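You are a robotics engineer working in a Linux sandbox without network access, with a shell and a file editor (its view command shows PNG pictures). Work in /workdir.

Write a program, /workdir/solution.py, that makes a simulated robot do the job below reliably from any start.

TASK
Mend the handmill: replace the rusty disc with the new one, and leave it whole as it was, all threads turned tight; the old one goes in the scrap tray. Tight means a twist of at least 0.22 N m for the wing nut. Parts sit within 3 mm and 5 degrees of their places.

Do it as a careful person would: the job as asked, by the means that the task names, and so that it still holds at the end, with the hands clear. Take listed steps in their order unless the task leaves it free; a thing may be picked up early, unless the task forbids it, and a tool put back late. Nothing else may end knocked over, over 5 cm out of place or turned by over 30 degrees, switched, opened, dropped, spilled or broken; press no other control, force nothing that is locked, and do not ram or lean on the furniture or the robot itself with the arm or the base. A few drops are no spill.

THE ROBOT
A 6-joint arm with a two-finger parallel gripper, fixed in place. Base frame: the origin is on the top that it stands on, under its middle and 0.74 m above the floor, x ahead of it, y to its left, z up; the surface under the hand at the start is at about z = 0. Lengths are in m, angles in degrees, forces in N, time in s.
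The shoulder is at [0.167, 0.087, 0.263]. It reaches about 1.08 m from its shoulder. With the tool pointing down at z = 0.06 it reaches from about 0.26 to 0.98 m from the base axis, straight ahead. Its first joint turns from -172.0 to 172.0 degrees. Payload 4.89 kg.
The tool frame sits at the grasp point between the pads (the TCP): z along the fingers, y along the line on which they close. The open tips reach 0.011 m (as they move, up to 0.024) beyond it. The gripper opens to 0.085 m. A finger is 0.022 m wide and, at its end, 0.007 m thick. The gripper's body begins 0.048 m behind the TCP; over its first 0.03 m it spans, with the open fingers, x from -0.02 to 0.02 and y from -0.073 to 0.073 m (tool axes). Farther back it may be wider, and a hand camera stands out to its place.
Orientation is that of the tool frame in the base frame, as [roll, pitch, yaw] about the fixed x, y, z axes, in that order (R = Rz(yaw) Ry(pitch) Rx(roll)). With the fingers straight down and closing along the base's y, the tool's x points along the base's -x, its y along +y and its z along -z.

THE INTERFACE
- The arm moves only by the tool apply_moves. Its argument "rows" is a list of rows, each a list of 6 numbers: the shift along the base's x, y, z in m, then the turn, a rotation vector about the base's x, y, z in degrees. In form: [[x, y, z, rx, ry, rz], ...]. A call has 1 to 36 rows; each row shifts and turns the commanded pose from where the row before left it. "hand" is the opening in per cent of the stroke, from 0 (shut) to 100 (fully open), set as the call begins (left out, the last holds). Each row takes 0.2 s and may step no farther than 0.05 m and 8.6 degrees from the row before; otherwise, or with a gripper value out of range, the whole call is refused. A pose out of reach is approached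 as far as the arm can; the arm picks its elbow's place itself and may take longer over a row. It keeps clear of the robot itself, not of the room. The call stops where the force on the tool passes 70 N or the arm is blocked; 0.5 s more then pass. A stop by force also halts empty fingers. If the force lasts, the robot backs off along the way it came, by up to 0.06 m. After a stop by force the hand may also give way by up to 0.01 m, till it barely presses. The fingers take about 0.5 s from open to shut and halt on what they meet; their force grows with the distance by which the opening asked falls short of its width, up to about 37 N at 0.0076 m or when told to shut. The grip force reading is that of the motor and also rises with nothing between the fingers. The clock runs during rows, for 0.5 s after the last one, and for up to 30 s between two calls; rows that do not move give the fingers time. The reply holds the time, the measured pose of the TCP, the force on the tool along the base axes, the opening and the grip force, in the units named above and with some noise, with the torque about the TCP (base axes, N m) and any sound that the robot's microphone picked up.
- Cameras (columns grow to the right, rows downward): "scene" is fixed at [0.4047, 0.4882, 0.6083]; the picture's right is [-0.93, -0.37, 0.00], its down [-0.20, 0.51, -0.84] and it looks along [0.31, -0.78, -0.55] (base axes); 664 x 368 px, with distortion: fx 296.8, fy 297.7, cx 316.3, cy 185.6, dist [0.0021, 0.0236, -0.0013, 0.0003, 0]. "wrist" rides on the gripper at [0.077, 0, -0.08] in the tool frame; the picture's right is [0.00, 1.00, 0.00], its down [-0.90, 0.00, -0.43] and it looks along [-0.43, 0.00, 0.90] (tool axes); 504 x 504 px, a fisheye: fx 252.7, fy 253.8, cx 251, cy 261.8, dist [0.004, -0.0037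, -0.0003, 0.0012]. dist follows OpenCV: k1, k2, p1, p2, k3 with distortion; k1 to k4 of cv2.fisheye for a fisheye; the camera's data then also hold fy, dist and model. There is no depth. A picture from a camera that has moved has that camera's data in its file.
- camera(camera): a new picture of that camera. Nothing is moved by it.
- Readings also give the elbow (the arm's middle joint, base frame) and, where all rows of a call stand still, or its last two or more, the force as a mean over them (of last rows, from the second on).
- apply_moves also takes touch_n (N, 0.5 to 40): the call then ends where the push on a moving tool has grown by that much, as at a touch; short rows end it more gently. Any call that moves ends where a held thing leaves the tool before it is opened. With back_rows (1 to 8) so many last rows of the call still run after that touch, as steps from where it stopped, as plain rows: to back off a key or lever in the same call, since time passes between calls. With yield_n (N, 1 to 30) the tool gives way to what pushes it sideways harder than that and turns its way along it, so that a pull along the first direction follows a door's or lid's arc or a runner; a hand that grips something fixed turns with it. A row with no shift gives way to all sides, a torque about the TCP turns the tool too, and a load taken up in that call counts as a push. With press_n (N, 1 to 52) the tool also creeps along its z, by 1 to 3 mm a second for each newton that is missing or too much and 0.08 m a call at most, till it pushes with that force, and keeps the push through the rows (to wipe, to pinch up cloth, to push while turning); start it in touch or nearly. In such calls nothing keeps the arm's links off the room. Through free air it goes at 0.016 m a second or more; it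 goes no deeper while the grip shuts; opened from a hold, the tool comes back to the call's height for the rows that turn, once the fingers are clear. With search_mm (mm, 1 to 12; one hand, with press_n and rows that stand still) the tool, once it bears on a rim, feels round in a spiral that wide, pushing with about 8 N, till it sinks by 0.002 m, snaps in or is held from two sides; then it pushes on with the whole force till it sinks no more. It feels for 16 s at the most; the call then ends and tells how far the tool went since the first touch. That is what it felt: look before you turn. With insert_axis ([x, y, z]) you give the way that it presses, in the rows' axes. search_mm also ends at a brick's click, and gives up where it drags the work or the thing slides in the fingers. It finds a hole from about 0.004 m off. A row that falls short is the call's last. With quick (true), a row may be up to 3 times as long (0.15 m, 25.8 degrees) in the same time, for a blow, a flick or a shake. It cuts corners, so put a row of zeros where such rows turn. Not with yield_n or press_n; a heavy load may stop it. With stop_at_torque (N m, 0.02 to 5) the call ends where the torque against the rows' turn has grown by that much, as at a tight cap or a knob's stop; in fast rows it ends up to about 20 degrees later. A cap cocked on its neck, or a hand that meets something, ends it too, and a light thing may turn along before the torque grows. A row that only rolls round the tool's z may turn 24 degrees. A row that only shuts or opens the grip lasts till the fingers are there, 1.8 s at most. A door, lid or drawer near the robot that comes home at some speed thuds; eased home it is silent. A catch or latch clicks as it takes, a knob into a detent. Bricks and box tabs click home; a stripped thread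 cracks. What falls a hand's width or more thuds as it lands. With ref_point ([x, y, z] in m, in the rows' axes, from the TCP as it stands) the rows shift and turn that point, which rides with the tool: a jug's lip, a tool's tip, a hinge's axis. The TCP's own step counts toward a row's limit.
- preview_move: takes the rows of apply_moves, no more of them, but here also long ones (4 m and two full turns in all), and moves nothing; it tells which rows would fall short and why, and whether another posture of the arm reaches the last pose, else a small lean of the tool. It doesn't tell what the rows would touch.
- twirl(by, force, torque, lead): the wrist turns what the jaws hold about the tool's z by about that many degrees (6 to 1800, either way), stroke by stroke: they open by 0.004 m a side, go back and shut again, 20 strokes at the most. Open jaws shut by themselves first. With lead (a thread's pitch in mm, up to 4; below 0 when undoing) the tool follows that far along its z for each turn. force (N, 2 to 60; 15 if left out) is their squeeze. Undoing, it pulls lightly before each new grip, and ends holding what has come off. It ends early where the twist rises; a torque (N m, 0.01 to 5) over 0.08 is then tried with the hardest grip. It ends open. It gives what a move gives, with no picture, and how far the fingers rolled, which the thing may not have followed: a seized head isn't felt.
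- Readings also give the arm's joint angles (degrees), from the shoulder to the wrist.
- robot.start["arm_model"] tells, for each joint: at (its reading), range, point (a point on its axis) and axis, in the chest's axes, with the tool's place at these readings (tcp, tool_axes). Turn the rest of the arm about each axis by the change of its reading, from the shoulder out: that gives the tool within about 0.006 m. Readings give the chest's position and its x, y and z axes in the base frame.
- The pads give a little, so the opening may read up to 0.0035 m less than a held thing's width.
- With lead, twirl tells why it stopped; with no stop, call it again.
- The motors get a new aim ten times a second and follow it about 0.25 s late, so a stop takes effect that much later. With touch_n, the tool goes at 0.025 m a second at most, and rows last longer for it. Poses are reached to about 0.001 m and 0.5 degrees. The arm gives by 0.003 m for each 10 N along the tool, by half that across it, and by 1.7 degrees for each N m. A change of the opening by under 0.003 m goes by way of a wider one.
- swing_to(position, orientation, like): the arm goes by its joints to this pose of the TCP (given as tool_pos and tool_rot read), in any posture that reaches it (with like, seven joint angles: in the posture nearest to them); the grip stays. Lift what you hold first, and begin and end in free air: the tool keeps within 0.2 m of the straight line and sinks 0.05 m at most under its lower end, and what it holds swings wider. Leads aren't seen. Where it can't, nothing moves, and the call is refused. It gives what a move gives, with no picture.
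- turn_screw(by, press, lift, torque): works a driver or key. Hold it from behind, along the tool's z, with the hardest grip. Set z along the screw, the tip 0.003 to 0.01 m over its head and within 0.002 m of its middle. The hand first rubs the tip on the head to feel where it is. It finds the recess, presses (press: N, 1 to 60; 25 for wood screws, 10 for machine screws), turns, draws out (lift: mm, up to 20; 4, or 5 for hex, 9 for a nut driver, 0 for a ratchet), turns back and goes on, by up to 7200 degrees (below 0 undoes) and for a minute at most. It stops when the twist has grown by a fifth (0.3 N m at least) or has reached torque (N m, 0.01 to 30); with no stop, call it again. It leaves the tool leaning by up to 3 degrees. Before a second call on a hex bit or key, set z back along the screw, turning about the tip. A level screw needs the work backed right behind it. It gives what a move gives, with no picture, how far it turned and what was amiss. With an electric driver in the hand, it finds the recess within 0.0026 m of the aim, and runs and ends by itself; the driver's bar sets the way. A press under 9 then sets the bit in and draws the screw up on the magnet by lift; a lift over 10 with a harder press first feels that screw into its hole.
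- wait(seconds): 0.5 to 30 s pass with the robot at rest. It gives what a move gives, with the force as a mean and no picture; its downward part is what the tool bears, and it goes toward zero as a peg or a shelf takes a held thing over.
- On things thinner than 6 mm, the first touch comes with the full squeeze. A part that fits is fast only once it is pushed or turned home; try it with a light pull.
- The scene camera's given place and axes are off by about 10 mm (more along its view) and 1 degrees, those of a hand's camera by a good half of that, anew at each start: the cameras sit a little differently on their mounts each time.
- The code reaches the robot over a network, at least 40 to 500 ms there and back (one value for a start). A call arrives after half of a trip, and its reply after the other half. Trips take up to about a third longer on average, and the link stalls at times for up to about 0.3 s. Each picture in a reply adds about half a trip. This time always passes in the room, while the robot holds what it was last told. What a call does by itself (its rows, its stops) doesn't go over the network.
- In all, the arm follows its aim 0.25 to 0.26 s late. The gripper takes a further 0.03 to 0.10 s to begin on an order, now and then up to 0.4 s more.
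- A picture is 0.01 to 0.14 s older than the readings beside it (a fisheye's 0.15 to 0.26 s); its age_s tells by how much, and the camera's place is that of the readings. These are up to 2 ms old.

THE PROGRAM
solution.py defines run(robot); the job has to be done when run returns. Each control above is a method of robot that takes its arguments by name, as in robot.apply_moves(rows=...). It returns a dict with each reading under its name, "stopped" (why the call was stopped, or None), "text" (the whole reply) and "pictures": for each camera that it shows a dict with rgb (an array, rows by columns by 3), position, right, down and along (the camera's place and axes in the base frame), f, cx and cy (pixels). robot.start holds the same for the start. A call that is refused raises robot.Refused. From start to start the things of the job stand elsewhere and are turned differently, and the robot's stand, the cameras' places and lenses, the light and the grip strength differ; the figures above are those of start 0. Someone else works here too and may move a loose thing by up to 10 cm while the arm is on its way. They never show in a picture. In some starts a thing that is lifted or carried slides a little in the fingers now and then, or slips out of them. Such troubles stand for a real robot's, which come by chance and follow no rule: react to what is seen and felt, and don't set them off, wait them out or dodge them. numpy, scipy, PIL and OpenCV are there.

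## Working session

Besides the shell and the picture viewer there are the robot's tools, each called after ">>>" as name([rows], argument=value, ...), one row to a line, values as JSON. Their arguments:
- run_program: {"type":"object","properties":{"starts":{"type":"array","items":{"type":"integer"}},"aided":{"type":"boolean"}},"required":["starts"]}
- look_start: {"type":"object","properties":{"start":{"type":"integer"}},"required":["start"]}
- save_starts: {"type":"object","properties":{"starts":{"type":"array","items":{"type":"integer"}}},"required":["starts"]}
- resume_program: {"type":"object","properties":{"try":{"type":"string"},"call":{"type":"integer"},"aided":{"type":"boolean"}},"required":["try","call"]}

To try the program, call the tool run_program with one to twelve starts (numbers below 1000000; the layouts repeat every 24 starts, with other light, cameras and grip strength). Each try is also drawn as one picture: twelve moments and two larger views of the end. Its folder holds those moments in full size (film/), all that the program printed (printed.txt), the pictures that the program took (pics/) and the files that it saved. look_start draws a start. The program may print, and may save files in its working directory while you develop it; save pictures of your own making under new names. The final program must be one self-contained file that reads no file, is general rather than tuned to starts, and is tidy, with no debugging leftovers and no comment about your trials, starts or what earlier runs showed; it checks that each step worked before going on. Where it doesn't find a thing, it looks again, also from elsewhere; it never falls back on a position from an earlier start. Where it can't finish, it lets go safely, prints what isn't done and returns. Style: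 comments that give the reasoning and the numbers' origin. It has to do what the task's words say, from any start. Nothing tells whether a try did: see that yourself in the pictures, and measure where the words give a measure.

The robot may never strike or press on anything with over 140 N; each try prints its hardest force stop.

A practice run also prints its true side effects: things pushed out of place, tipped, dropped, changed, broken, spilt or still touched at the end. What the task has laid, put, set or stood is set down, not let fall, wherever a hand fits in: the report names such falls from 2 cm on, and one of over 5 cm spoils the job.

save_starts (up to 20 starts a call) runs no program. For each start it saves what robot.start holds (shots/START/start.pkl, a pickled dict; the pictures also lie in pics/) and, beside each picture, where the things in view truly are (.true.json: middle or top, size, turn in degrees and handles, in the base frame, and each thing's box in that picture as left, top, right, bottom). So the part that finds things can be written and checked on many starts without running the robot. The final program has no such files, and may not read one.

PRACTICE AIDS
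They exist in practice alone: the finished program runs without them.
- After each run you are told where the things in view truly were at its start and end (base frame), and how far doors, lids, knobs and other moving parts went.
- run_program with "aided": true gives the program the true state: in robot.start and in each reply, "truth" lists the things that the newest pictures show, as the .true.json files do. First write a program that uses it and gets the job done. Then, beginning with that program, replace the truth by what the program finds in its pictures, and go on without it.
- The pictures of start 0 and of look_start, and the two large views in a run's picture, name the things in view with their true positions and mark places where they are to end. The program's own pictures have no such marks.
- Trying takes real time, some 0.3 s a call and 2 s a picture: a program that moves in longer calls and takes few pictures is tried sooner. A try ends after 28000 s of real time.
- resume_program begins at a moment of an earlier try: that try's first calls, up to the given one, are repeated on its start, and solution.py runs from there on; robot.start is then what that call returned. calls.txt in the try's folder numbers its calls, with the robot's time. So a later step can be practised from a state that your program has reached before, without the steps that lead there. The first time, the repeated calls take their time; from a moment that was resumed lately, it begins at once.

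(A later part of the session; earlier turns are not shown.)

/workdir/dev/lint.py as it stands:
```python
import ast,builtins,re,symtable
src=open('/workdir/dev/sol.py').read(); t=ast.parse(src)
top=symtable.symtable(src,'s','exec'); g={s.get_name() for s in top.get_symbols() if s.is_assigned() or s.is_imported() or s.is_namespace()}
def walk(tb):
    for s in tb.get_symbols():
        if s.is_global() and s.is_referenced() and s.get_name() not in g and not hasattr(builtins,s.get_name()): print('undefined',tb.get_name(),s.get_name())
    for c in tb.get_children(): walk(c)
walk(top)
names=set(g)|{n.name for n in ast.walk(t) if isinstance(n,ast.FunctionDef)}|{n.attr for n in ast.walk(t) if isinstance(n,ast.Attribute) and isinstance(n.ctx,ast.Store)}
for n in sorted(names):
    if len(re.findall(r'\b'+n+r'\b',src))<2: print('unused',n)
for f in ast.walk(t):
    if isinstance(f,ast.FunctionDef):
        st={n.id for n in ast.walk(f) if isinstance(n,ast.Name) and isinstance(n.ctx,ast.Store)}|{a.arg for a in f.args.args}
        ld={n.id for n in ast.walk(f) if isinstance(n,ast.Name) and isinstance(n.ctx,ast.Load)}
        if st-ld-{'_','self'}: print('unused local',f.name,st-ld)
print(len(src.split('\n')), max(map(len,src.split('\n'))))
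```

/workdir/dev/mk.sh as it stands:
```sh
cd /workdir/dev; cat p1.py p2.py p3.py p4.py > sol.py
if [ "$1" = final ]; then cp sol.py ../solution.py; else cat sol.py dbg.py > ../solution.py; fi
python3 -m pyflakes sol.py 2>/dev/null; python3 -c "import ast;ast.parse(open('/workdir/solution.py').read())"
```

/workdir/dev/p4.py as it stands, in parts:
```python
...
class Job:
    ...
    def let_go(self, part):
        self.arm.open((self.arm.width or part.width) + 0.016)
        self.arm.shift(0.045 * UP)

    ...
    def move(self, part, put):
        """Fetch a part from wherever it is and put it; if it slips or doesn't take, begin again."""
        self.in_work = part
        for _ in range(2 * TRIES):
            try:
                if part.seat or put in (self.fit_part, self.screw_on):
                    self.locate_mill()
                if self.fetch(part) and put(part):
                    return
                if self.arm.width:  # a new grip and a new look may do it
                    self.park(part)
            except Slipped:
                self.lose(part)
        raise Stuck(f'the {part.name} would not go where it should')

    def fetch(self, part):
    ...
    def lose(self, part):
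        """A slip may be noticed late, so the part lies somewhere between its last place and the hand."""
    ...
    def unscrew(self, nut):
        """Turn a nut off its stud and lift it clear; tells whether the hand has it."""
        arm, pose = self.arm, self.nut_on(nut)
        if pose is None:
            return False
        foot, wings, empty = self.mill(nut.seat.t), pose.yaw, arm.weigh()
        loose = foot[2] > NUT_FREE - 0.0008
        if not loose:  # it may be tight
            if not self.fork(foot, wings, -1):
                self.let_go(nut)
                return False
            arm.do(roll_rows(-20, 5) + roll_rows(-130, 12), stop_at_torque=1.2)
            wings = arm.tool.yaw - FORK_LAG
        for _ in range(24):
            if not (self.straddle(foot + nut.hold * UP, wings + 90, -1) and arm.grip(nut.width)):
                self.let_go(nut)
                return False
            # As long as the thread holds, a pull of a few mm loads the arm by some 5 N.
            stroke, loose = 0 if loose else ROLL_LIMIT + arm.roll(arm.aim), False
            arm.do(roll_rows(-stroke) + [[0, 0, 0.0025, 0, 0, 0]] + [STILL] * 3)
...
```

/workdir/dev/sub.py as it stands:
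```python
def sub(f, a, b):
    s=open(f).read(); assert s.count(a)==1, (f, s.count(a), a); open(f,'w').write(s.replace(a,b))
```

>>> run_program(starts=[2016,2018,2020,2022,2024,2026,2028,2030,2034,2036,2037,2038])

```text
start 2016: the program ran to its end; ended at 828 s after 512 calls; force stops 0; side effects: none; picture: runs/037_start2016/film.png
truly, at the start (base frame, m): handmill body middle [0.326, -0.073, 0.07], turned -172.0 degrees; new disc middle [0.732, 0.078, 0.023], turned 100.0 degrees; mill yoke middle [0.325, -0.064, 0.117], turned -172.0 degrees; wing nut middle [0.388, -0.054, 0.14], turned -172.0 degrees; wing nut middle [0.261, -0.073, 0.14], turned -172.0 degrees; rusty disc middle [0.325, -0.064, 0.099], turned -172.0 degrees; scrap tray top [0.109, -0.283, 0.004], turned -164.0 degrees; mill parts board middle [0.669, 0.076, 0.005], turned -113.0 degrees
truly, at the end (base frame, m): handmill body middle [0.324, -0.071, 0.07], turned -171.0 degrees; new disc middle [0.322, -0.061, 0.099], turned 97.0 degrees; mill yoke middle [0.322, -0.06, 0.117], turned -171.0 degrees; wing nut middle [0.386, -0.052, 0.14], turned -168.0 degrees; wing nut middle [0.259, -0.071, 0.14], turned -10.0 degrees; rusty disc middle [0.115, -0.283, 0.017], turned 28.0 degrees; scrap tray top [0.109, -0.283, 0.004], turned -164.0 degrees; mill parts board middle [0.669, 0.076, 0.005], turned -113.0 degrees
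The mill is mended.

start 2018: the program ran to its end; ended at 801 s after 458 calls; force stops 0; side effects: none; picture: runs/037_start2018/film.png
truly, at the start (base frame, m): handmill body middle [0.166, 0.496, 0.07], turned 45.0 degrees; new disc middle [0.043, 0.36, 0.013], turned 9.0 degrees; mill yoke middle [0.173, 0.489, 0.117], turned 45.0 degrees; wing nut middle [0.127, 0.444, 0.14], turned 45.0 degrees; wing nut middle [0.218, 0.534, 0.14], turned 45.0 degrees; rusty disc middle [0.173, 0.489, 0.099], turned 45.0 degrees; scrap tray top [0.335, 0.69, 0.004], turned 18.0 degrees; mill parts board middle [-0.141, 0.286, 0.005], turned 45.0 degrees
truly, at the end (base frame, m): handmill body middle [0.165, 0.496, 0.07], turned 45.0 degrees; new disc middle [0.172, 0.489, 0.099], turned -45.0 degrees; mill yoke middle [0.172, 0.488, 0.117], turned 45.0 degrees; wing nut middle [0.127, 0.443, 0.14], turned 105.0 degrees; wing nut middle [0.217, 0.534, 0.14], turned -85.0 degrees; rusty disc middle [0.333, 0.691, 0.017], turned 60.0 degrees; scrap tray top [0.335, 0.69, 0.004], turned 18.0 degrees; scrap tray middle [0.335, 0.69, 0.014], turned 18.0 degrees; mill leaflet middle [0.122, 0.927, 0.133], turned 38.0 degrees
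The mill is mended.

start 2020: the program ran to its end; ended at 865 s after 435 calls; force stops 0; side effects: none; picture: runs/037_start2020/film.png
truly, at the start (base frame, m): handmill body middle [0.406, 0.01, 0.07], turned -43.0 degrees; new disc middle [0.322, 0.319, 0.023], turned 118.0 degrees; mill yoke middle [0.399, 0.003, 0.117], turned -43.0 degrees; wing nut middle [0.352, 0.046, 0.14], turned -43.0 degrees; wing nut middle [0.445, -0.041, 0.14], turned -43.0 degrees; rusty disc middle [0.399, 0.003, 0.099], turned -43.0 degrees; scrap tray top [0.571, -0.211, 0.004], turned -17.0 degrees; mill parts board middle [0.239, 0.266, 0.005], turned -48.0 degrees
truly, at the end (base frame, m): handmill body middle [0.405, 0.01, 0.07], turned -43.0 degrees; new disc middle [0.398, 0.003, 0.099], turned 48.0 degrees; mill yoke middle [0.397, 0.003, 0.117], turned -43.0 degrees; wing nut middle [0.351, 0.046, 0.14], turned 19.0 degrees; wing nut middle [0.444, -0.041, 0.14], turned -165.0 degrees; rusty disc middle [0.569, -0.209, 0.017], turned -60.0 degrees; scrap tray top [0.571, -0.211, 0.004], turned -17.0 degrees; scrap tray middle [0.571, -0.211, 0.014], turned -17.0 degrees; mill leaflet middle [0.823, -0.091, 0.133], turned -43.0 degrees
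The mill is mended.

start 2022: the program ran to its end; ended at 808 s after 475 calls; force stops 0; side effects: none; picture: runs/037_start2022/film.png
truly, at the start (base frame, m): handmill body middle [0.307, 0.162, 0.07], turned -127.0 degrees; new disc middle [0.37, 0.434, 0.023], turned 79.0 degrees; mill yoke middle [0.299, 0.168, 0.117], turned -127.0 degrees; wing nut middle [0.337, 0.219, 0.14], turned -127.0 degrees; wing nut middle [0.261, 0.117, 0.14], turned -127.0 degrees; rusty disc middle [0.299, 0.168, 0.099], turned -127.0 degrees; scrap tray top [0.283, -0.161, 0.004], turned -99.0 degrees; mill leaflet middle [0.578, -0.105, 0.133], turned -91.0 degrees; scrap tray middle [0.283, -0.161, 0.014], turned -99.0 degrees
truly, at the end (base frame, m): handmill body middle [0.307, 0.163, 0.07], turned -126.0 degrees; new disc middle [0.298, 0.17, 0.099], turned 54.0 degrees; mill yoke middle [0.299, 0.17, 0.117], turned -126.0 degrees; wing nut middle [0.336, 0.22, 0.14], turned -120.0 degrees; wing nut middle [0.261, 0.117, 0.14], turned 41.0 degrees; rusty disc middle [0.298, -0.165, 0.017], turned 119.0 degrees; scrap tray top [0.283, -0.161, 0.004], turned -99.0 degrees; mill parts board middle [0.229, 0.496, 0.005], turned -97.0 degrees
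The mill is mended.

start 2024: the program ran to its end; ended at 973 s after 469 calls; force stops 0; side effects: none; picture: runs/037_start2024/film.png
truly, at the start (base frame, m): handmill body middle [0.359, -0.212, 0.07], turned 142.0 degrees; new disc middle [0.771, -0.344, 0.023], turned -100.0 degrees; mill yoke middle [0.365, -0.204, 0.117], turned 142.0 degrees; wing nut middle [0.415, -0.244, 0.14], turned 142.0 degrees; wing nut middle [0.314, -0.165, 0.14], turned 142.0 degrees; rusty disc middle [0.365, -0.204, 0.099], turned 142.0 degrees; scrap tray top [0.071, -0.278, 0.004], turned -170.0 degrees
truly, at the end (base frame, m): handmill body middle [0.358, -0.212, 0.07], turned 142.0 degrees; new disc middle [0.364, -0.203, 0.099], turned -128.0 degrees; mill yoke middle [0.365, -0.204, 0.117], turned 142.0 degrees; wing nut middle [0.415, -0.243, 0.14], turned 165.0 degrees; wing nut middle [0.314, -0.165, 0.14], turned -17.0 degrees; rusty disc middle [0.101, -0.289, 0.017], turned 90.0 degrees; scrap tray top [0.071, -0.278, 0.004], turned -170.0 degrees; scrap tray middle [0.071, -0.278, 0.014], turned -170.0 degrees; mill leaflet middle [0.059, -0.55, 0.133], turned 174.0 degrees
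The mill is mended.

start 2026: the program ran to its end; ended at 734 s after 433 calls; force stops 0; side effects: none; picture: runs/037_start2026/film.png
truly, at the start (base frame, m): handmill body middle [0.371, -0.293, 0.07], turned -158.0 degrees; new disc middle [0.67, -0.317, 0.023], turned 24.0 degrees; mill yoke middle [0.368, -0.283, 0.117], turned -158.0 degrees; wing nut middle [0.427, -0.26, 0.14], turned -158.0 degrees; wing nut middle [0.308, -0.307, 0.14], turned -158.0 degrees; rusty disc middle [0.368, -0.283, 0.099], turned -158.0 degrees; scrap tray top [0.117, -0.284, 0.004], turned -165.0 degrees; mill parts board middle [0.727, -0.252, 0.005], turned -155.0 degrees; scrap tray middle [0.117, -0.284, 0.014], turned -165.0 degrees
truly, at the end (base frame, m): handmill body middle [0.371, -0.292, 0.07], turned -158.0 degrees; new disc middle [0.367, -0.283, 0.099], turned 22.0 degrees; mill yoke middle [0.367, -0.283, 0.117], turned -158.0 degrees; wing nut middle [0.427, -0.259, 0.14], turned -14.0 degrees; wing nut middle [0.308, -0.306, 0.14], turned 151.0 degrees; rusty disc middle [0.115, -0.281, 0.017], turned 150.0 degrees; scrap tray top [0.117, -0.284, 0.004], turned -165.0 degrees; scrap tray middle [0.117, -0.284, 0.014], turned -165.0 degrees; mill leaflet middle [0.089, -0.579, 0.133], turned 180.0 degrees
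The mill is mended.

start 2028: the program ran to its end; ended at 751 s after 433 calls; force stops 0; side effects: none; picture: runs/037_start2028/film.png
truly, at the start (base frame, m): handmill body middle [0.492, -0.132, 0.07], turned -74.0 degrees; new disc middle [0.438, 0.155, 0.023], turned -139.0 degrees; mill yoke middle [0.483, -0.135, 0.117], turned -74.0 degrees; wing nut middle [0.465, -0.074, 0.14], turned -74.0 degrees; wing nut middle [0.5, -0.197, 0.14], turned -74.0 degrees; rusty disc middle [0.483, -0.135, 0.099], turned -74.0 degrees; scrap tray top [0.715, -0.304, 0.004], turned -35.0 degrees; mill parts board middle [0.365, 0.191, 0.005], turned -36.0 degrees
truly, at the end (base frame, m): handmill body middle [0.491, -0.132, 0.07], turned -74.0 degrees; new disc middle [0.482, -0.134, 0.099], turned -163.0 degrees; mill yoke middle [0.482, -0.136, 0.117], turned -74.0 degrees; wing nut middle [0.464, -0.073, 0.14], turned -172.0 degrees; wing nut middle [0.5, -0.196, 0.14], turned 176.0 degrees; rusty disc middle [0.716, -0.305, 0.017], turned -61.0 degrees; scrap tray top [0.715, -0.304, 0.004], turned -35.0 degrees; scrap tray middle [0.715, -0.304, 0.014], turned -35.0 degrees; mill leaflet middle [0.881, -0.088, 0.133], turned -54.0 degrees
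The mill is mended.

start 2030: the program ran to its end; ended at 740 s after 430 calls; force stops 0; side effects: none; picture: runs/037_start2030/film.png
truly, at the start (base frame, m): handmill body middle [0.268, -0.346, 0.07], turned -70.0 degrees; new disc middle [0.427, -0.024, 0.023], turned 69.0 degrees; mill yoke middle [0.258, -0.349, 0.117], turned -70.0 degrees; wing nut middle [0.236, -0.289, 0.14], turned -70.0 degrees; wing nut middle [0.28, -0.41, 0.14], turned -70.0 degrees; rusty disc middle [0.258, -0.349, 0.099], turned -70.0 degrees; scrap tray top [0.212, -0.625, 0.004], turned -73.0 degrees; mill parts board middle [0.402, -0.002, 0.005], turned -98.0 degrees
truly, at the end (base frame, m): handmill body middle [0.267, -0.345, 0.07], turned -70.0 degrees; new disc middle [0.258, -0.35, 0.099], turned 19.0 degrees; mill yoke middle [0.258, -0.349, 0.117], turned -70.0 degrees; wing nut middle [0.236, -0.289, 0.14], turned -44.0 degrees; wing nut middle [0.28, -0.409, 0.14], turned 144.0 degrees; rusty disc middle [0.214, -0.624, 0.017], turned -60.0 degrees; scrap tray top [0.212, -0.625, 0.004], turned -73.0 degrees; scrap tray middle [0.212, -0.625, 0.014], turned -73.0 degrees; mill leaflet middle [0.564, -0.628, 0.133], turned -94.0 degrees
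The mill is mended.

start 2034: the program ran to its end; ended at 822 s after 428 calls; force stops 0; side effects: none; picture: runs/037_start2034/film.png
truly, at the start (base frame, m): handmill body middle [0.425, -0.317, 0.07], turned 180.0 degrees; new disc middle [0.669, -0.339, 0.023], turned 36.0 degrees; mill yoke middle [0.425, -0.307, 0.117], turned 180.0 degrees; wing nut middle [0.489, -0.307, 0.14], turned 180.0 degrees; wing nut middle [0.361, -0.307, 0.14], turned 180.0 degrees; rusty disc middle [0.425, -0.307, 0.099], turned 180.0 degrees; scrap tray top [0.147, -0.286, 0.004], turned -145.0 degrees
truly, at the end (base frame, m): handmill body middle [0.425, -0.316, 0.07], turned 180.0 degrees; new disc middle [0.424, -0.307, 0.099], turned 0.0 degrees; mill yoke middle [0.425, -0.307, 0.117], turned 180.0 degrees; wing nut middle [0.489, -0.306, 0.14], turned 170.0 degrees; wing nut middle [0.361, -0.306, 0.14], turned -23.0 degrees; rusty disc middle [0.147, -0.289, 0.017], turned 90.0 degrees; scrap tray top [0.147, -0.286, 0.004], turned -145.0 degrees; scrap tray middle [0.147, -0.286, 0.014], turned -145.0 degrees; mill leaflet middle [0.048, -0.555, 0.133], turned 172.0 degrees
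The mill is mended.

start 2036: the program ran to its end; ended at 910 s after 516 calls; force stops 0; side effects: none; picture: runs/037_start2036/film.png
truly, at the start (base frame, m): handmill body middle [0.391, -0.192, 0.07], turned -177.0 degrees; new disc middle [0.612, -0.199, 0.023], turned 10.0 degrees; mill yoke middle [0.39, -0.182, 0.117], turned -177.0 degrees; wing nut middle [0.454, -0.179, 0.14], turned -177.0 degrees; wing nut middle [0.326, -0.185, 0.14], turned -177.0 degrees; rusty disc middle [0.39, -0.182, 0.099], turned -177.0 degrees; scrap tray top [0.16, -0.302, 0.004], turned -162.0 degrees; mill leaflet middle [0.13, -0.532, 0.133], turned -175.0 degrees
truly, at the end (base frame, m): handmill body middle [0.39, -0.191, 0.07], turned -177.0 degrees; new disc middle [0.39, -0.182, 0.099], turned 3.0 degrees; mill yoke middle [0.39, -0.182, 0.117], turned -178.0 degrees; wing nut middle [0.454, -0.178, 0.14], turned 180.0 degrees; wing nut middle [0.326, -0.184, 0.14], turned -21.0 degrees; rusty disc middle [0.161, -0.303, 0.017], turned -154.0 degrees; scrap tray top [0.16, -0.302, 0.004], turned -162.0 degrees; scrap tray middle [0.16, -0.302, 0.014], turned -162.0 degrees; mill leaflet middle [0.13, -0.532, 0.133], turned -175.0 degrees
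The mill is mended.

start 2037: the program ran to its end; ended at 809 s after 433 calls; force stops 0; side effects: none; picture: runs/037_start2037/film.png
truly, at the start (base frame, m): handmill body middle [0.478, -0.142, 0.07], turned -80.0 degrees; new disc middle [0.437, 0.183, 0.023], turned 99.0 degrees; mill yoke middle [0.468, -0.144, 0.117], turned -80.0 degrees; wing nut middle [0.457, -0.081, 0.14], turned -80.0 degrees; wing nut middle [0.479, -0.207, 0.14], turned -80.0 degrees; rusty disc middle [0.468, -0.144, 0.099], turned -80.0 degrees; scrap tray top [0.722, -0.327, 0.004], turned -52.0 degrees
truly, at the end (base frame, m): handmill body middle [0.477, -0.142, 0.07], turned -80.0 degrees; new disc middle [0.467, -0.144, 0.099], turned 11.0 degrees; mill yoke middle [0.467, -0.144, 0.117], turned -80.0 degrees; wing nut middle [0.456, -0.081, 0.14], turned -170.0 degrees; wing nut middle [0.479, -0.207, 0.14], turned 178.0 degrees; rusty disc middle [0.722, -0.327, 0.017], turned -60.0 degrees; scrap tray top [0.722, -0.327, 0.004], turned -52.0 degrees; scrap tray middle [0.722, -0.327, 0.014], turned -52.0 degrees
The mill is mended.

start 2038: the program ran to its end; ended at 755 s after 438 calls; force stops 0; side effects: none; picture: runs/037_start2038/film.png
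truly, at the start (base frame, m): handmill body middle [0.327, -0.312, 0.07], turned 165.0 degrees; new disc middle [0.672, -0.25, 0.023], turned -137.0 degrees; mill yoke middle [0.33, -0.302, 0.117], turned 165.0 degrees; wing nut middle [0.392, -0.319, 0.14], turned 165.0 degrees; wing nut middle [0.268, -0.286, 0.14], turned 165.0 degrees; rusty disc middle [0.33, -0.302, 0.099], turned 165.0 degrees; scrap tray top [0.085, -0.289, 0.004], turned 171.0 degrees; mill leaflet middle [0.083, -0.574, 0.133], turned 178.0 degrees; scrap tray middle [0.085, -0.289, 0.014], turned 171.0 degrees
truly, at the end (base frame, m): handmill body middle [0.327, -0.311, 0.07], turned 165.0 degrees; new disc middle [0.33, -0.301, 0.099], turned 165.0 degrees; mill yoke middle [0.329, -0.303, 0.117], turned 165.0 degrees; wing nut middle [0.391, -0.319, 0.14], turned 157.0 degrees; wing nut middle [0.268, -0.285, 0.14], turned -33.0 degrees; rusty disc middle [0.084, -0.29, 0.017], turned 92.0 degrees; scrap tray top [0.085, -0.289, 0.004], turned 171.0 degrees; scrap tray middle [0.085, -0.289, 0.014], turned 171.0 degrees; mill leaflet middle [0.083, -0.574, 0.133], turned 178.0 degrees
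The mill is mended.
```

View /workdir/runs/037_start2024/film.png

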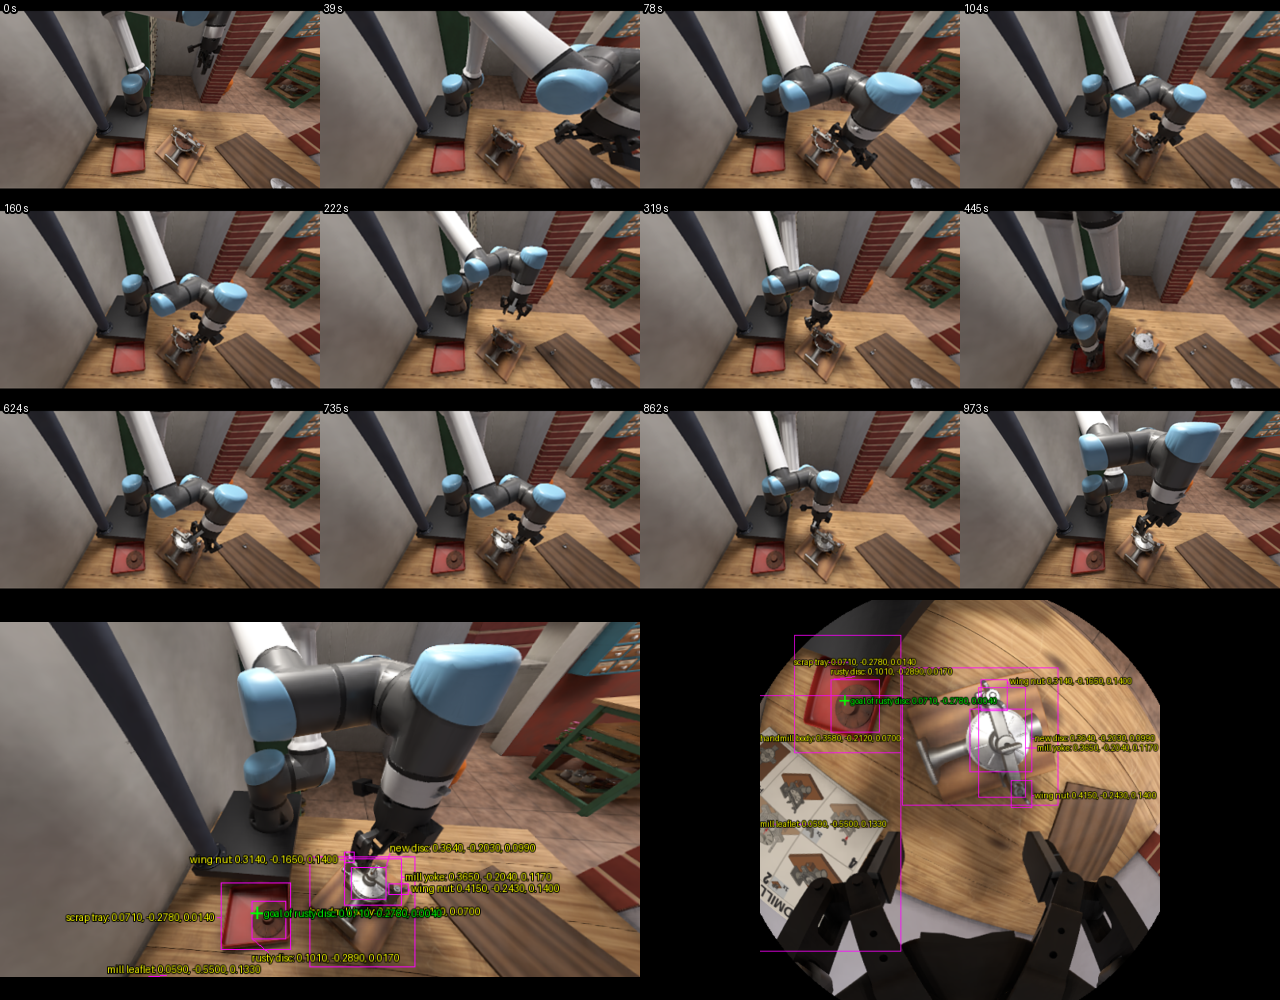

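```bash
cd /workdir; ls runs/037_start2036; head -5 runs/037_start2036/calls.txt; df -h /workdir | tail -1; cp solution.py dev/final_037.py
```

```text
calls.txt
film
film.png
pics
printed.txt
solution.py
1 0.9 s apply_moves
2 1.6 s preview_move
3 4.5 s apply_moves
4 4.8 s camera
5 5.2 s preview_move
/dev/vda        252G  5.2G   77G   7% /
```

```bash
cd /workdir/dev; python3 - <<'E'
from sub import sub
sub('p4.py','''        self.let_go(nut)
        return tight and height < seat.t[2] + 0.001
''','''        home = tight and height < seat.t[2] + 0.001
        if home:
            print(f'A wing nut is turned tight with {arm.twist:.2f} N m.')
        self.let_go(nut)
        return home
''')
sub('p4.py','''            except Slipped:
                self.lose(part)
''','''            except Slipped:
                print(f'The {part.name} has slipped and is fetched again.')
                self.lose(part)
''')
E
sh mk.sh final; python3 lint.py; diff final_037.py ../solution.py
```

```text
unused __call__
unused __mul__
unused run
1406 109
1114a1115
>                 print(f'The {part.name} has slipped and is fetched again.')
1295a1297,1299
>         home = tight and height < seat.t[2] + 0.001
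>         if home:
>             print(f'A wing nut is turned tight with {arm.twist:.2f} N m.')
1297c1301
<         return tight and height < seat.t[2] + 0.001
---
>         return home
```

>>> run_program(starts=[3001,3003,3005,3007,3009,3011,3013,3015,3017,3019,3021,3023])

```text
start 3001: the program ran to its end; ended at 803 s after 438 calls; force stops 0; side effects: none; picture: runs/038_start3001/film.png
truly, at the start (base frame, m): handmill body middle [0.446, -0.07, 0.07], turned -76.0 degrees; new disc middle [0.297, 0.171, 0.023], turned 9.0 degrees; mill yoke middle [0.436, -0.072, 0.117], turned -76.0 degrees; wing nut middle [0.421, -0.01, 0.14], turned -76.0 degrees; wing nut middle [0.451, -0.134, 0.14], turned -76.0 degrees; rusty disc middle [0.436, -0.072, 0.099], turned -76.0 degrees; scrap tray top [0.624, -0.293, 0.004], turned -63.0 degrees; scrap tray middle [0.624, -0.293, 0.014], turned -63.0 degrees
truly, at the end (base frame, m): handmill body middle [0.445, -0.069, 0.07], turned -76.0 degrees; new disc middle [0.436, -0.072, 0.099], turned 14.0 degrees; mill yoke middle [0.435, -0.073, 0.117], turned -76.0 degrees; wing nut middle [0.42, -0.009, 0.14], turned -162.0 degrees; wing nut middle [0.45, -0.134, 0.14], turned -2.0 degrees; rusty disc middle [0.624, -0.293, 0.017], turned -60.0 degrees; scrap tray top [0.624, -0.293, 0.004], turned -63.0 degrees; scrap tray middle [0.624, -0.293, 0.014], turned -63.0 degrees; mill leaflet middle [0.794, -0.006, 0.133], turned -45.0 degrees
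A wing nut is turned tight with 0.61 N m.
A wing nut is turned tight with 0.71 N m.
The mill is mended.

start 3003: the program ran to its end; ended at 784 s after 427 calls; force stops 0; side effects: none; picture: runs/038_start3003/film.png
truly, at the start (base frame, m): handmill body middle [0.275, -0.313, 0.07], turned -92.0 degrees; new disc middle [0.403, -0.05, 0.023], turned -170.0 degrees; mill yoke middle [0.265, -0.312, 0.117], turned -92.0 degrees; wing nut middle [0.268, -0.248, 0.14], turned -92.0 degrees; wing nut middle [0.262, -0.376, 0.14], turned -92.0 degrees; rusty disc middle [0.265, -0.312, 0.099], turned -92.0 degrees; scrap tray top [0.219, -0.595, 0.004], turned -61.0 degrees; mill leaflet middle [0.568, -0.525, 0.133], turned -94.0 degrees; mill parts board middle [0.294, -0.02, 0.005], turned -83.0 degrees
truly, at the end (base frame, m): handmill body middle [0.274, -0.312, 0.07], turned -92.0 degrees; new disc middle [0.264, -0.312, 0.099], turned 88.0 degrees; mill yoke middle [0.264, -0.312, 0.117], turned -92.0 degrees; wing nut middle [0.267, -0.247, 0.14], turned 146.0 degrees; wing nut middle [0.262, -0.375, 0.14], turned 128.0 degrees; rusty disc middle [0.22, -0.594, 0.017], turned -90.0 degrees; scrap tray top [0.219, -0.595, 0.004], turned -61.0 degrees; scrap tray middle [0.219, -0.595, 0.014], turned -61.0 degrees; mill leaflet middle [0.568, -0.525, 0.133], turned -94.0 degrees
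A wing nut is turned tight with 0.56 N m.
A wing nut is turned tight with 0.63 N m.
The mill is mended.

start 3005: the program ran to its end; ended at 816 s after 469 calls; force stops 0; side effects: none; picture: runs/038_start3005/film.png
truly, at the start (base frame, m): handmill body middle [0.342, 0.011, 0.07], turned -165.0 degrees; new disc middle [0.558, 0.185, 0.022], turned -28.0 degrees; mill yoke middle [0.339, 0.02, 0.117], turned -165.0 degrees; wing nut middle [0.401, 0.037, 0.14], turned -165.0 degrees; wing nut middle [0.277, 0.004, 0.14], turned -165.0 degrees; rusty disc middle [0.339, 0.02, 0.099], turned -165.0 degrees; scrap tray top [0.214, -0.245, 0.004], turned -144.0 degrees
truly, at the end (base frame, m): handmill body middle [0.339, 0.011, 0.07], turned -163.0 degrees; new disc middle [0.336, 0.02, 0.099], turned -73.0 degrees; mill yoke middle [0.336, 0.02, 0.117], turned -163.0 degrees; wing nut middle [0.397, 0.04, 0.14], turned 30.0 degrees; wing nut middle [0.275, 0.002, 0.14], turned 13.0 degrees; rusty disc middle [0.218, -0.245, 0.017], turned 150.0 degrees; scrap tray top [0.214, -0.245, 0.004], turned -144.0 degrees; mill leaflet middle [0.408, -0.38, 0.133], turned -133.0 degrees; scrap tray middle [0.214, -0.245, 0.014], turned -144.0 degrees
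A wing nut is turned tight with 0.63 N m.
A wing nut is turned tight with 0.62 N m.
The mill is mended.

start 3007: the program ran to its end; ended at 852 s after 431 calls; force stops 0; side effects: none; picture: runs/038_start3007/film.png
truly, at the start (base frame, m): handmill body middle [0.49, -0.143, 0.07], turned -39.0 degrees; new disc middle [0.429, 0.105, 0.021], turned 102.0 degrees; mill yoke middle [0.484, -0.151, 0.117], turned -39.0 degrees; wing nut middle [0.434, -0.11, 0.14], turned -39.0 degrees; wing nut middle [0.534, -0.191, 0.14], turned -39.0 degrees; rusty disc middle [0.484, -0.151, 0.099], turned -39.0 degrees; scrap tray top [0.714, -0.36, 0.004], turned -65.0 degrees; mill leaflet middle [0.851, -0.107, 0.133], turned -37.0 degrees
truly, at the end (base frame, m): handmill body middle [0.49, -0.143, 0.07], turned -39.0 degrees; new disc middle [0.483, -0.15, 0.099], turned 51.0 degrees; mill yoke middle [0.484, -0.15, 0.117], turned -39.0 degrees; wing nut middle [0.434, -0.11, 0.14], turned 3.0 degrees; wing nut middle [0.533, -0.191, 0.14], turned -175.0 degrees; rusty disc middle [0.715, -0.361, 0.017], turned -30.0 degrees; scrap tray top [0.714, -0.36, 0.004], turned -65.0 degrees; mill leaflet middle [0.851, -0.107, 0.133], turned -37.0 degrees; scrap tray middle [0.714, -0.36, 0.014], turned -65.0 degrees
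A wing nut is turned tight with 0.62 N m.
A wing nut is turned tight with 0.55 N m.
The mill is mended.

start 3009: the program ran to its end; ended at 927 s after 429 calls; force stops 0; side effects: none; picture: runs/038_start3009/film.png
truly, at the start (base frame, m): handmill body middle [0.445, -0.071, 0.07], turned -10.0 degrees; new disc middle [0.283, 0.257, 0.023], turned 15.0 degrees; mill yoke middle [0.443, -0.081, 0.117], turned -10.0 degrees; wing nut middle [0.38, -0.069, 0.14], turned -10.0 degrees; wing nut middle [0.506, -0.092, 0.14], turned -10.0 degrees; rusty disc middle [0.443, -0.081, 0.099], turned -10.0 degrees; scrap tray top [0.643, -0.26, 0.004], turned -44.0 degrees; mill parts board middle [0.262, 0.282, 0.005], turned -61.0 degrees
truly, at the end (base frame, m): handmill body middle [0.444, -0.071, 0.07], turned -10.0 degrees; new disc middle [0.442, -0.081, 0.099], turned -100.0 degrees; mill yoke middle [0.443, -0.081, 0.117], turned -10.0 degrees; wing nut middle [0.38, -0.069, 0.14], turned -179.0 degrees; wing nut middle [0.506, -0.092, 0.14], turned -167.0 degrees; rusty disc middle [0.643, -0.26, 0.017], turned -30.0 degrees; scrap tray top [0.643, -0.26, 0.004], turned -44.0 degrees; scrap tray middle [0.643, -0.26, 0.014], turned -44.0 degrees; mill leaflet middle [0.853, -0.066, 0.133], turned -41.0 degrees
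A wing nut is turned tight with 0.71 N m.
A wing nut is turned tight with 0.52 N m.
The mill is mended.

start 3011: the program ran to its end; ended at 800 s after 429 calls; force stops 0; side effects: none; picture: runs/038_start3011/film.png
truly, at the start (base frame, m): handmill body middle [0.408, 0.211, 0.07], turned 27.0 degrees; new disc middle [0.071, 0.412, 0.023], turned -52.0 degrees; mill yoke middle [0.413, 0.202, 0.117], turned 27.0 degrees; wing nut middle [0.356, 0.173, 0.14], turned 27.0 degrees; wing nut middle [0.47, 0.231, 0.14], turned 27.0 degrees; rusty disc middle [0.413, 0.202, 0.099], turned 27.0 degrees; scrap tray top [0.672, 0.232, 0.004], turned 17.0 degrees; scrap tray middle [0.672, 0.232, 0.014], turned 17.0 degrees
truly, at the end (base frame, m): handmill body middle [0.407, 0.211, 0.07], turned 26.0 degrees; new disc middle [0.412, 0.202, 0.099], turned -64.0 degrees; mill yoke middle [0.412, 0.202, 0.117], turned 27.0 degrees; wing nut middle [0.355, 0.174, 0.14], turned -130.0 degrees; wing nut middle [0.469, 0.23, 0.14], turned -128.0 degrees; rusty disc middle [0.671, 0.233, 0.017], turned 25.0 degrees; scrap tray top [0.672, 0.232, 0.004], turned 17.0 degrees; scrap tray middle [0.672, 0.232, 0.014], turned 17.0 degrees; mill leaflet middle [0.707, 0.517, 0.133], turned -10.0 degrees
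A wing nut is turned tight with 0.58 N m.
A wing nut is turned tight with 0.59 N m.
The mill is mended.

start 3013: the program ran to its end; ended at 839 s after 485 calls; force stops 0; side effects: none; picture: runs/038_start3013/film.png
truly, at the start (base frame, m): handmill body middle [0.507, -0.167, 0.07], turned -52.0 degrees; new disc middle [0.504, 0.086, 0.013], turned -136.0 degrees; mill yoke middle [0.499, -0.173, 0.117], turned -52.0 degrees; wing nut middle [0.46, -0.123, 0.14], turned -52.0 degrees; wing nut middle [0.539, -0.224, 0.14], turned -52.0 degrees; rusty disc middle [0.499, -0.173, 0.099], turned -52.0 degrees; scrap tray top [0.658, -0.372, 0.004], turned -31.0 degrees; scrap tray middle [0.658, -0.372, 0.014], turned -31.0 degrees
truly, at the end (base frame, m): handmill body middle [0.506, -0.167, 0.07], turned -52.0 degrees; new disc middle [0.499, -0.173, 0.099], turned 128.0 degrees; mill yoke middle [0.498, -0.172, 0.117], turned -52.0 degrees; wing nut middle [0.459, -0.123, 0.14], turned -5.0 degrees; wing nut middle [0.538, -0.223, 0.14], turned -178.0 degrees; rusty disc middle [0.656, -0.373, 0.017], turned -60.0 degrees; scrap tray top [0.658, -0.372, 0.004], turned -31.0 degrees; scrap tray middle [0.658, -0.372, 0.014], turned -31.0 degrees; mill leaflet middle [0.87, -0.113, 0.133], turned -36.0 degrees
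The yoke has slipped and is fetched again.
The new disc has slipped and is fetched again.
A wing nut is turned tight with 0.55 N m.
A wing nut is turned tight with 0.66 N m.
The mill is mended.

start 3015: the program ran to its end; ended at 764 s after 435 calls; force stops 0; side effects: none; picture: runs/038_start3015/film.png
truly, at the start (base frame, m): handmill body middle [0.349, -0.082, 0.07], turned -135.0 degrees; new disc middle [0.566, -0.002, 0.013], turned 45.0 degrees; mill yoke middle [0.342, -0.075, 0.117], turned -135.0 degrees; wing nut middle [0.387, -0.03, 0.14], turned -135.0 degrees; wing nut middle [0.297, -0.121, 0.14], turned -135.0 degrees; rusty disc middle [0.342, -0.075, 0.099], turned -135.0 degrees; scrap tray top [0.21, -0.269, 0.004], turned -155.0 degrees; mill leaflet middle [0.442, -0.358, 0.133], turned -132.0 degrees
truly, at the end (base frame, m): handmill body middle [0.348, -0.082, 0.07], turned -135.0 degrees; new disc middle [0.341, -0.075, 0.099], turned -45.0 degrees; mill yoke middle [0.342, -0.074, 0.117], turned -135.0 degrees; wing nut middle [0.386, -0.03, 0.14], turned 12.0 degrees; wing nut middle [0.295, -0.12, 0.14], turned 162.0 degrees; rusty disc middle [0.211, -0.271, 0.017], turned -176.0 degrees; scrap tray top [0.21, -0.269, 0.004], turned -155.0 degrees; mill leaflet middle [0.442, -0.358, 0.133], turned -132.0 degrees; mill parts board middle [0.633, 0.273, 0.005], turned -150.0 degrees
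A wing nut is turned tight with 0.66 N m.
A wing nut is turned tight with 0.72 N m.
The mill is mended.

start 3017: the program ran to its end; ended at 720 s after 438 calls; force stops 0; side effects: none; picture: runs/038_start3017/film.png
truly, at the start (base frame, m): handmill body middle [0.375, -0.295, 0.07], turned 171.0 degrees; new disc middle [0.663, -0.384, 0.023], turned -149.0 degrees; mill yoke middle [0.376, -0.285, 0.117], turned 171.0 degrees; wing nut middle [0.44, -0.296, 0.14], turned 171.0 degrees; wing nut middle [0.313, -0.275, 0.14], turned 171.0 degrees; rusty disc middle [0.376, -0.285, 0.099], turned 171.0 degrees; scrap tray top [0.12, -0.267, 0.004], turned 159.0 degrees; mill leaflet middle [0.156, -0.571, 0.133], turned 176.0 degrees
truly, at the end (base frame, m): handmill body middle [0.375, -0.295, 0.07], turned 171.0 degrees; new disc middle [0.377, -0.285, 0.099], turned 171.0 degrees; mill yoke middle [0.377, -0.285, 0.117], turned 171.0 degrees; wing nut middle [0.439, -0.295, 0.14], turned 167.0 degrees; wing nut middle [0.313, -0.274, 0.14], turned -27.0 degrees; rusty disc middle [0.114, -0.285, 0.017], turned 90.0 degrees; scrap tray top [0.12, -0.267, 0.004], turned 159.0 degrees; mill leaflet middle [0.156, -0.571, 0.133], turned 176.0 degrees; scrap tray middle [0.12, -0.267, 0.014], turned 159.0 degrees
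A wing nut is turned tight with 0.69 N m.
A wing nut is turned tight with 0.69 N m.
The mill is mended.

start 3019: the program ran to its end; ended at 911 s after 432 calls; force stops 0; side effects: none; picture: runs/038_start3019/film.png
truly, at the start (base frame, m): handmill body middle [0.376, -0.199, 0.07], turned 166.0 degrees; new disc middle [0.646, -0.35, 0.023], turned 99.0 degrees; mill yoke middle [0.379, -0.19, 0.117], turned 166.0 degrees; wing nut middle [0.441, -0.205, 0.14], turned 166.0 degrees; wing nut middle [0.317, -0.174, 0.14], turned 166.0 degrees; rusty disc middle [0.379, -0.19, 0.099], turned 166.0 degrees; scrap tray top [0.125, -0.281, 0.004], turned 175.0 degrees; mill parts board middle [0.708, -0.205, 0.005], turned -174.0 degrees
truly, at the end (base frame, m): handmill body middle [0.376, -0.199, 0.07], turned 166.0 degrees; new disc middle [0.379, -0.189, 0.099], turned 75.0 degrees; mill yoke middle [0.377, -0.189, 0.117], turned 166.0 degrees; wing nut middle [0.44, -0.205, 0.14], turned 172.0 degrees; wing nut middle [0.316, -0.173, 0.14], turned -20.0 degrees; rusty disc middle [0.124, -0.282, 0.017], turned 90.0 degrees; scrap tray top [0.125, -0.281, 0.004], turned 175.0 degrees; scrap tray middle [0.125, -0.281, 0.014], turned 175.0 degrees; mill leaflet middle [0.069, -0.538, 0.133], turned 164.0 degrees
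A wing nut is turned tight with 0.61 N m.
A wing nut is turned tight with 0.56 N m.
The mill is mended.

start 3021: the program ran to its end; ended at 884 s after 433 calls; force stops 0; side effects: none; picture: runs/038_start3021/film.png
truly, at the start (base frame, m): handmill body middle [0.478, -0.142, 0.07], turned -80.0 degrees; new disc middle [0.437, 0.183, 0.023], turned 99.0 degrees; mill yoke middle [0.468, -0.144, 0.117], turned -80.0 degrees; wing nut middle [0.457, -0.081, 0.14], turned -80.0 degrees; wing nut middle [0.479, -0.207, 0.14], turned -80.0 degrees; rusty disc middle [0.468, -0.144, 0.099], turned -80.0 degrees; scrap tray top [0.722, -0.327, 0.004], turned -52.0 degrees; mill leaflet middle [0.884, -0.098, 0.133], turned -37.0 degrees
truly, at the end (base frame, m): handmill body middle [0.477, -0.142, 0.07], turned -80.0 degrees; new disc middle [0.467, -0.143, 0.099], turned 100.0 degrees; mill yoke middle [0.467, -0.144, 0.117], turned -80.0 degrees; wing nut middle [0.456, -0.081, 0.14], turned -173.0 degrees; wing nut middle [0.478, -0.207, 0.14], turned 176.0 degrees; rusty disc middle [0.722, -0.325, 0.017], turned -60.0 degrees; scrap tray top [0.722, -0.327, 0.004], turned -52.0 degrees; scrap tray middle [0.722, -0.327, 0.014], turned -52.0 degrees
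A wing nut is turned tight with 0.67 N m.
A wing nut is turned tight with 0.66 N m.
The mill is mended.

start 3023: the program ran to its end; ended at 755 s after 428 calls; force stops 0; side effects: none; picture: runs/038_start3023/film.png
truly, at the start (base frame, m): handmill body middle [0.361, -0.265, 0.07], turned -162.0 degrees; new disc middle [0.696, -0.359, 0.023], turned -85.0 degrees; mill yoke middle [0.358, -0.255, 0.117], turned -162.0 degrees; wing nut middle [0.419, -0.235, 0.14], turned -162.0 degrees; wing nut middle [0.297, -0.275, 0.14], turned -162.0 degrees; rusty disc middle [0.358, -0.255, 0.099], turned -162.0 degrees; scrap tray top [0.116, -0.286, 0.004], turned 177.0 degrees
truly, at the end (base frame, m): handmill body middle [0.36, -0.264, 0.07], turned -162.0 degrees; new disc middle [0.358, -0.255, 0.099], turned -72.0 degrees; mill yoke middle [0.358, -0.255, 0.117], turned -162.0 degrees; wing nut middle [0.418, -0.235, 0.14], turned -10.0 degrees; wing nut middle [0.296, -0.274, 0.14], turned 151.0 degrees; rusty disc middle [0.118, -0.287, 0.017], turned 90.0 degrees; scrap tray top [0.116, -0.286, 0.004], turned 177.0 degrees; mill leaflet middle [0.161, -0.55, 0.133], turned 179.0 degrees; scrap tray middle [0.116, -0.286, 0.014], turned 177.0 degrees
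A wing nut is turned tight with 0.53 N m.
A wing nut is turned tight with 0.57 N m.
The mill is mended.
```

```bash
cd /workdir; cmp solution.py dev/sol.py && cmp solution.py runs/038_start3023/solution.py && echo same; cp solution.py dev/final_038.py; ls runs | tail -3
```

```text
same
038_start3019
038_start3021
038_start3023
```

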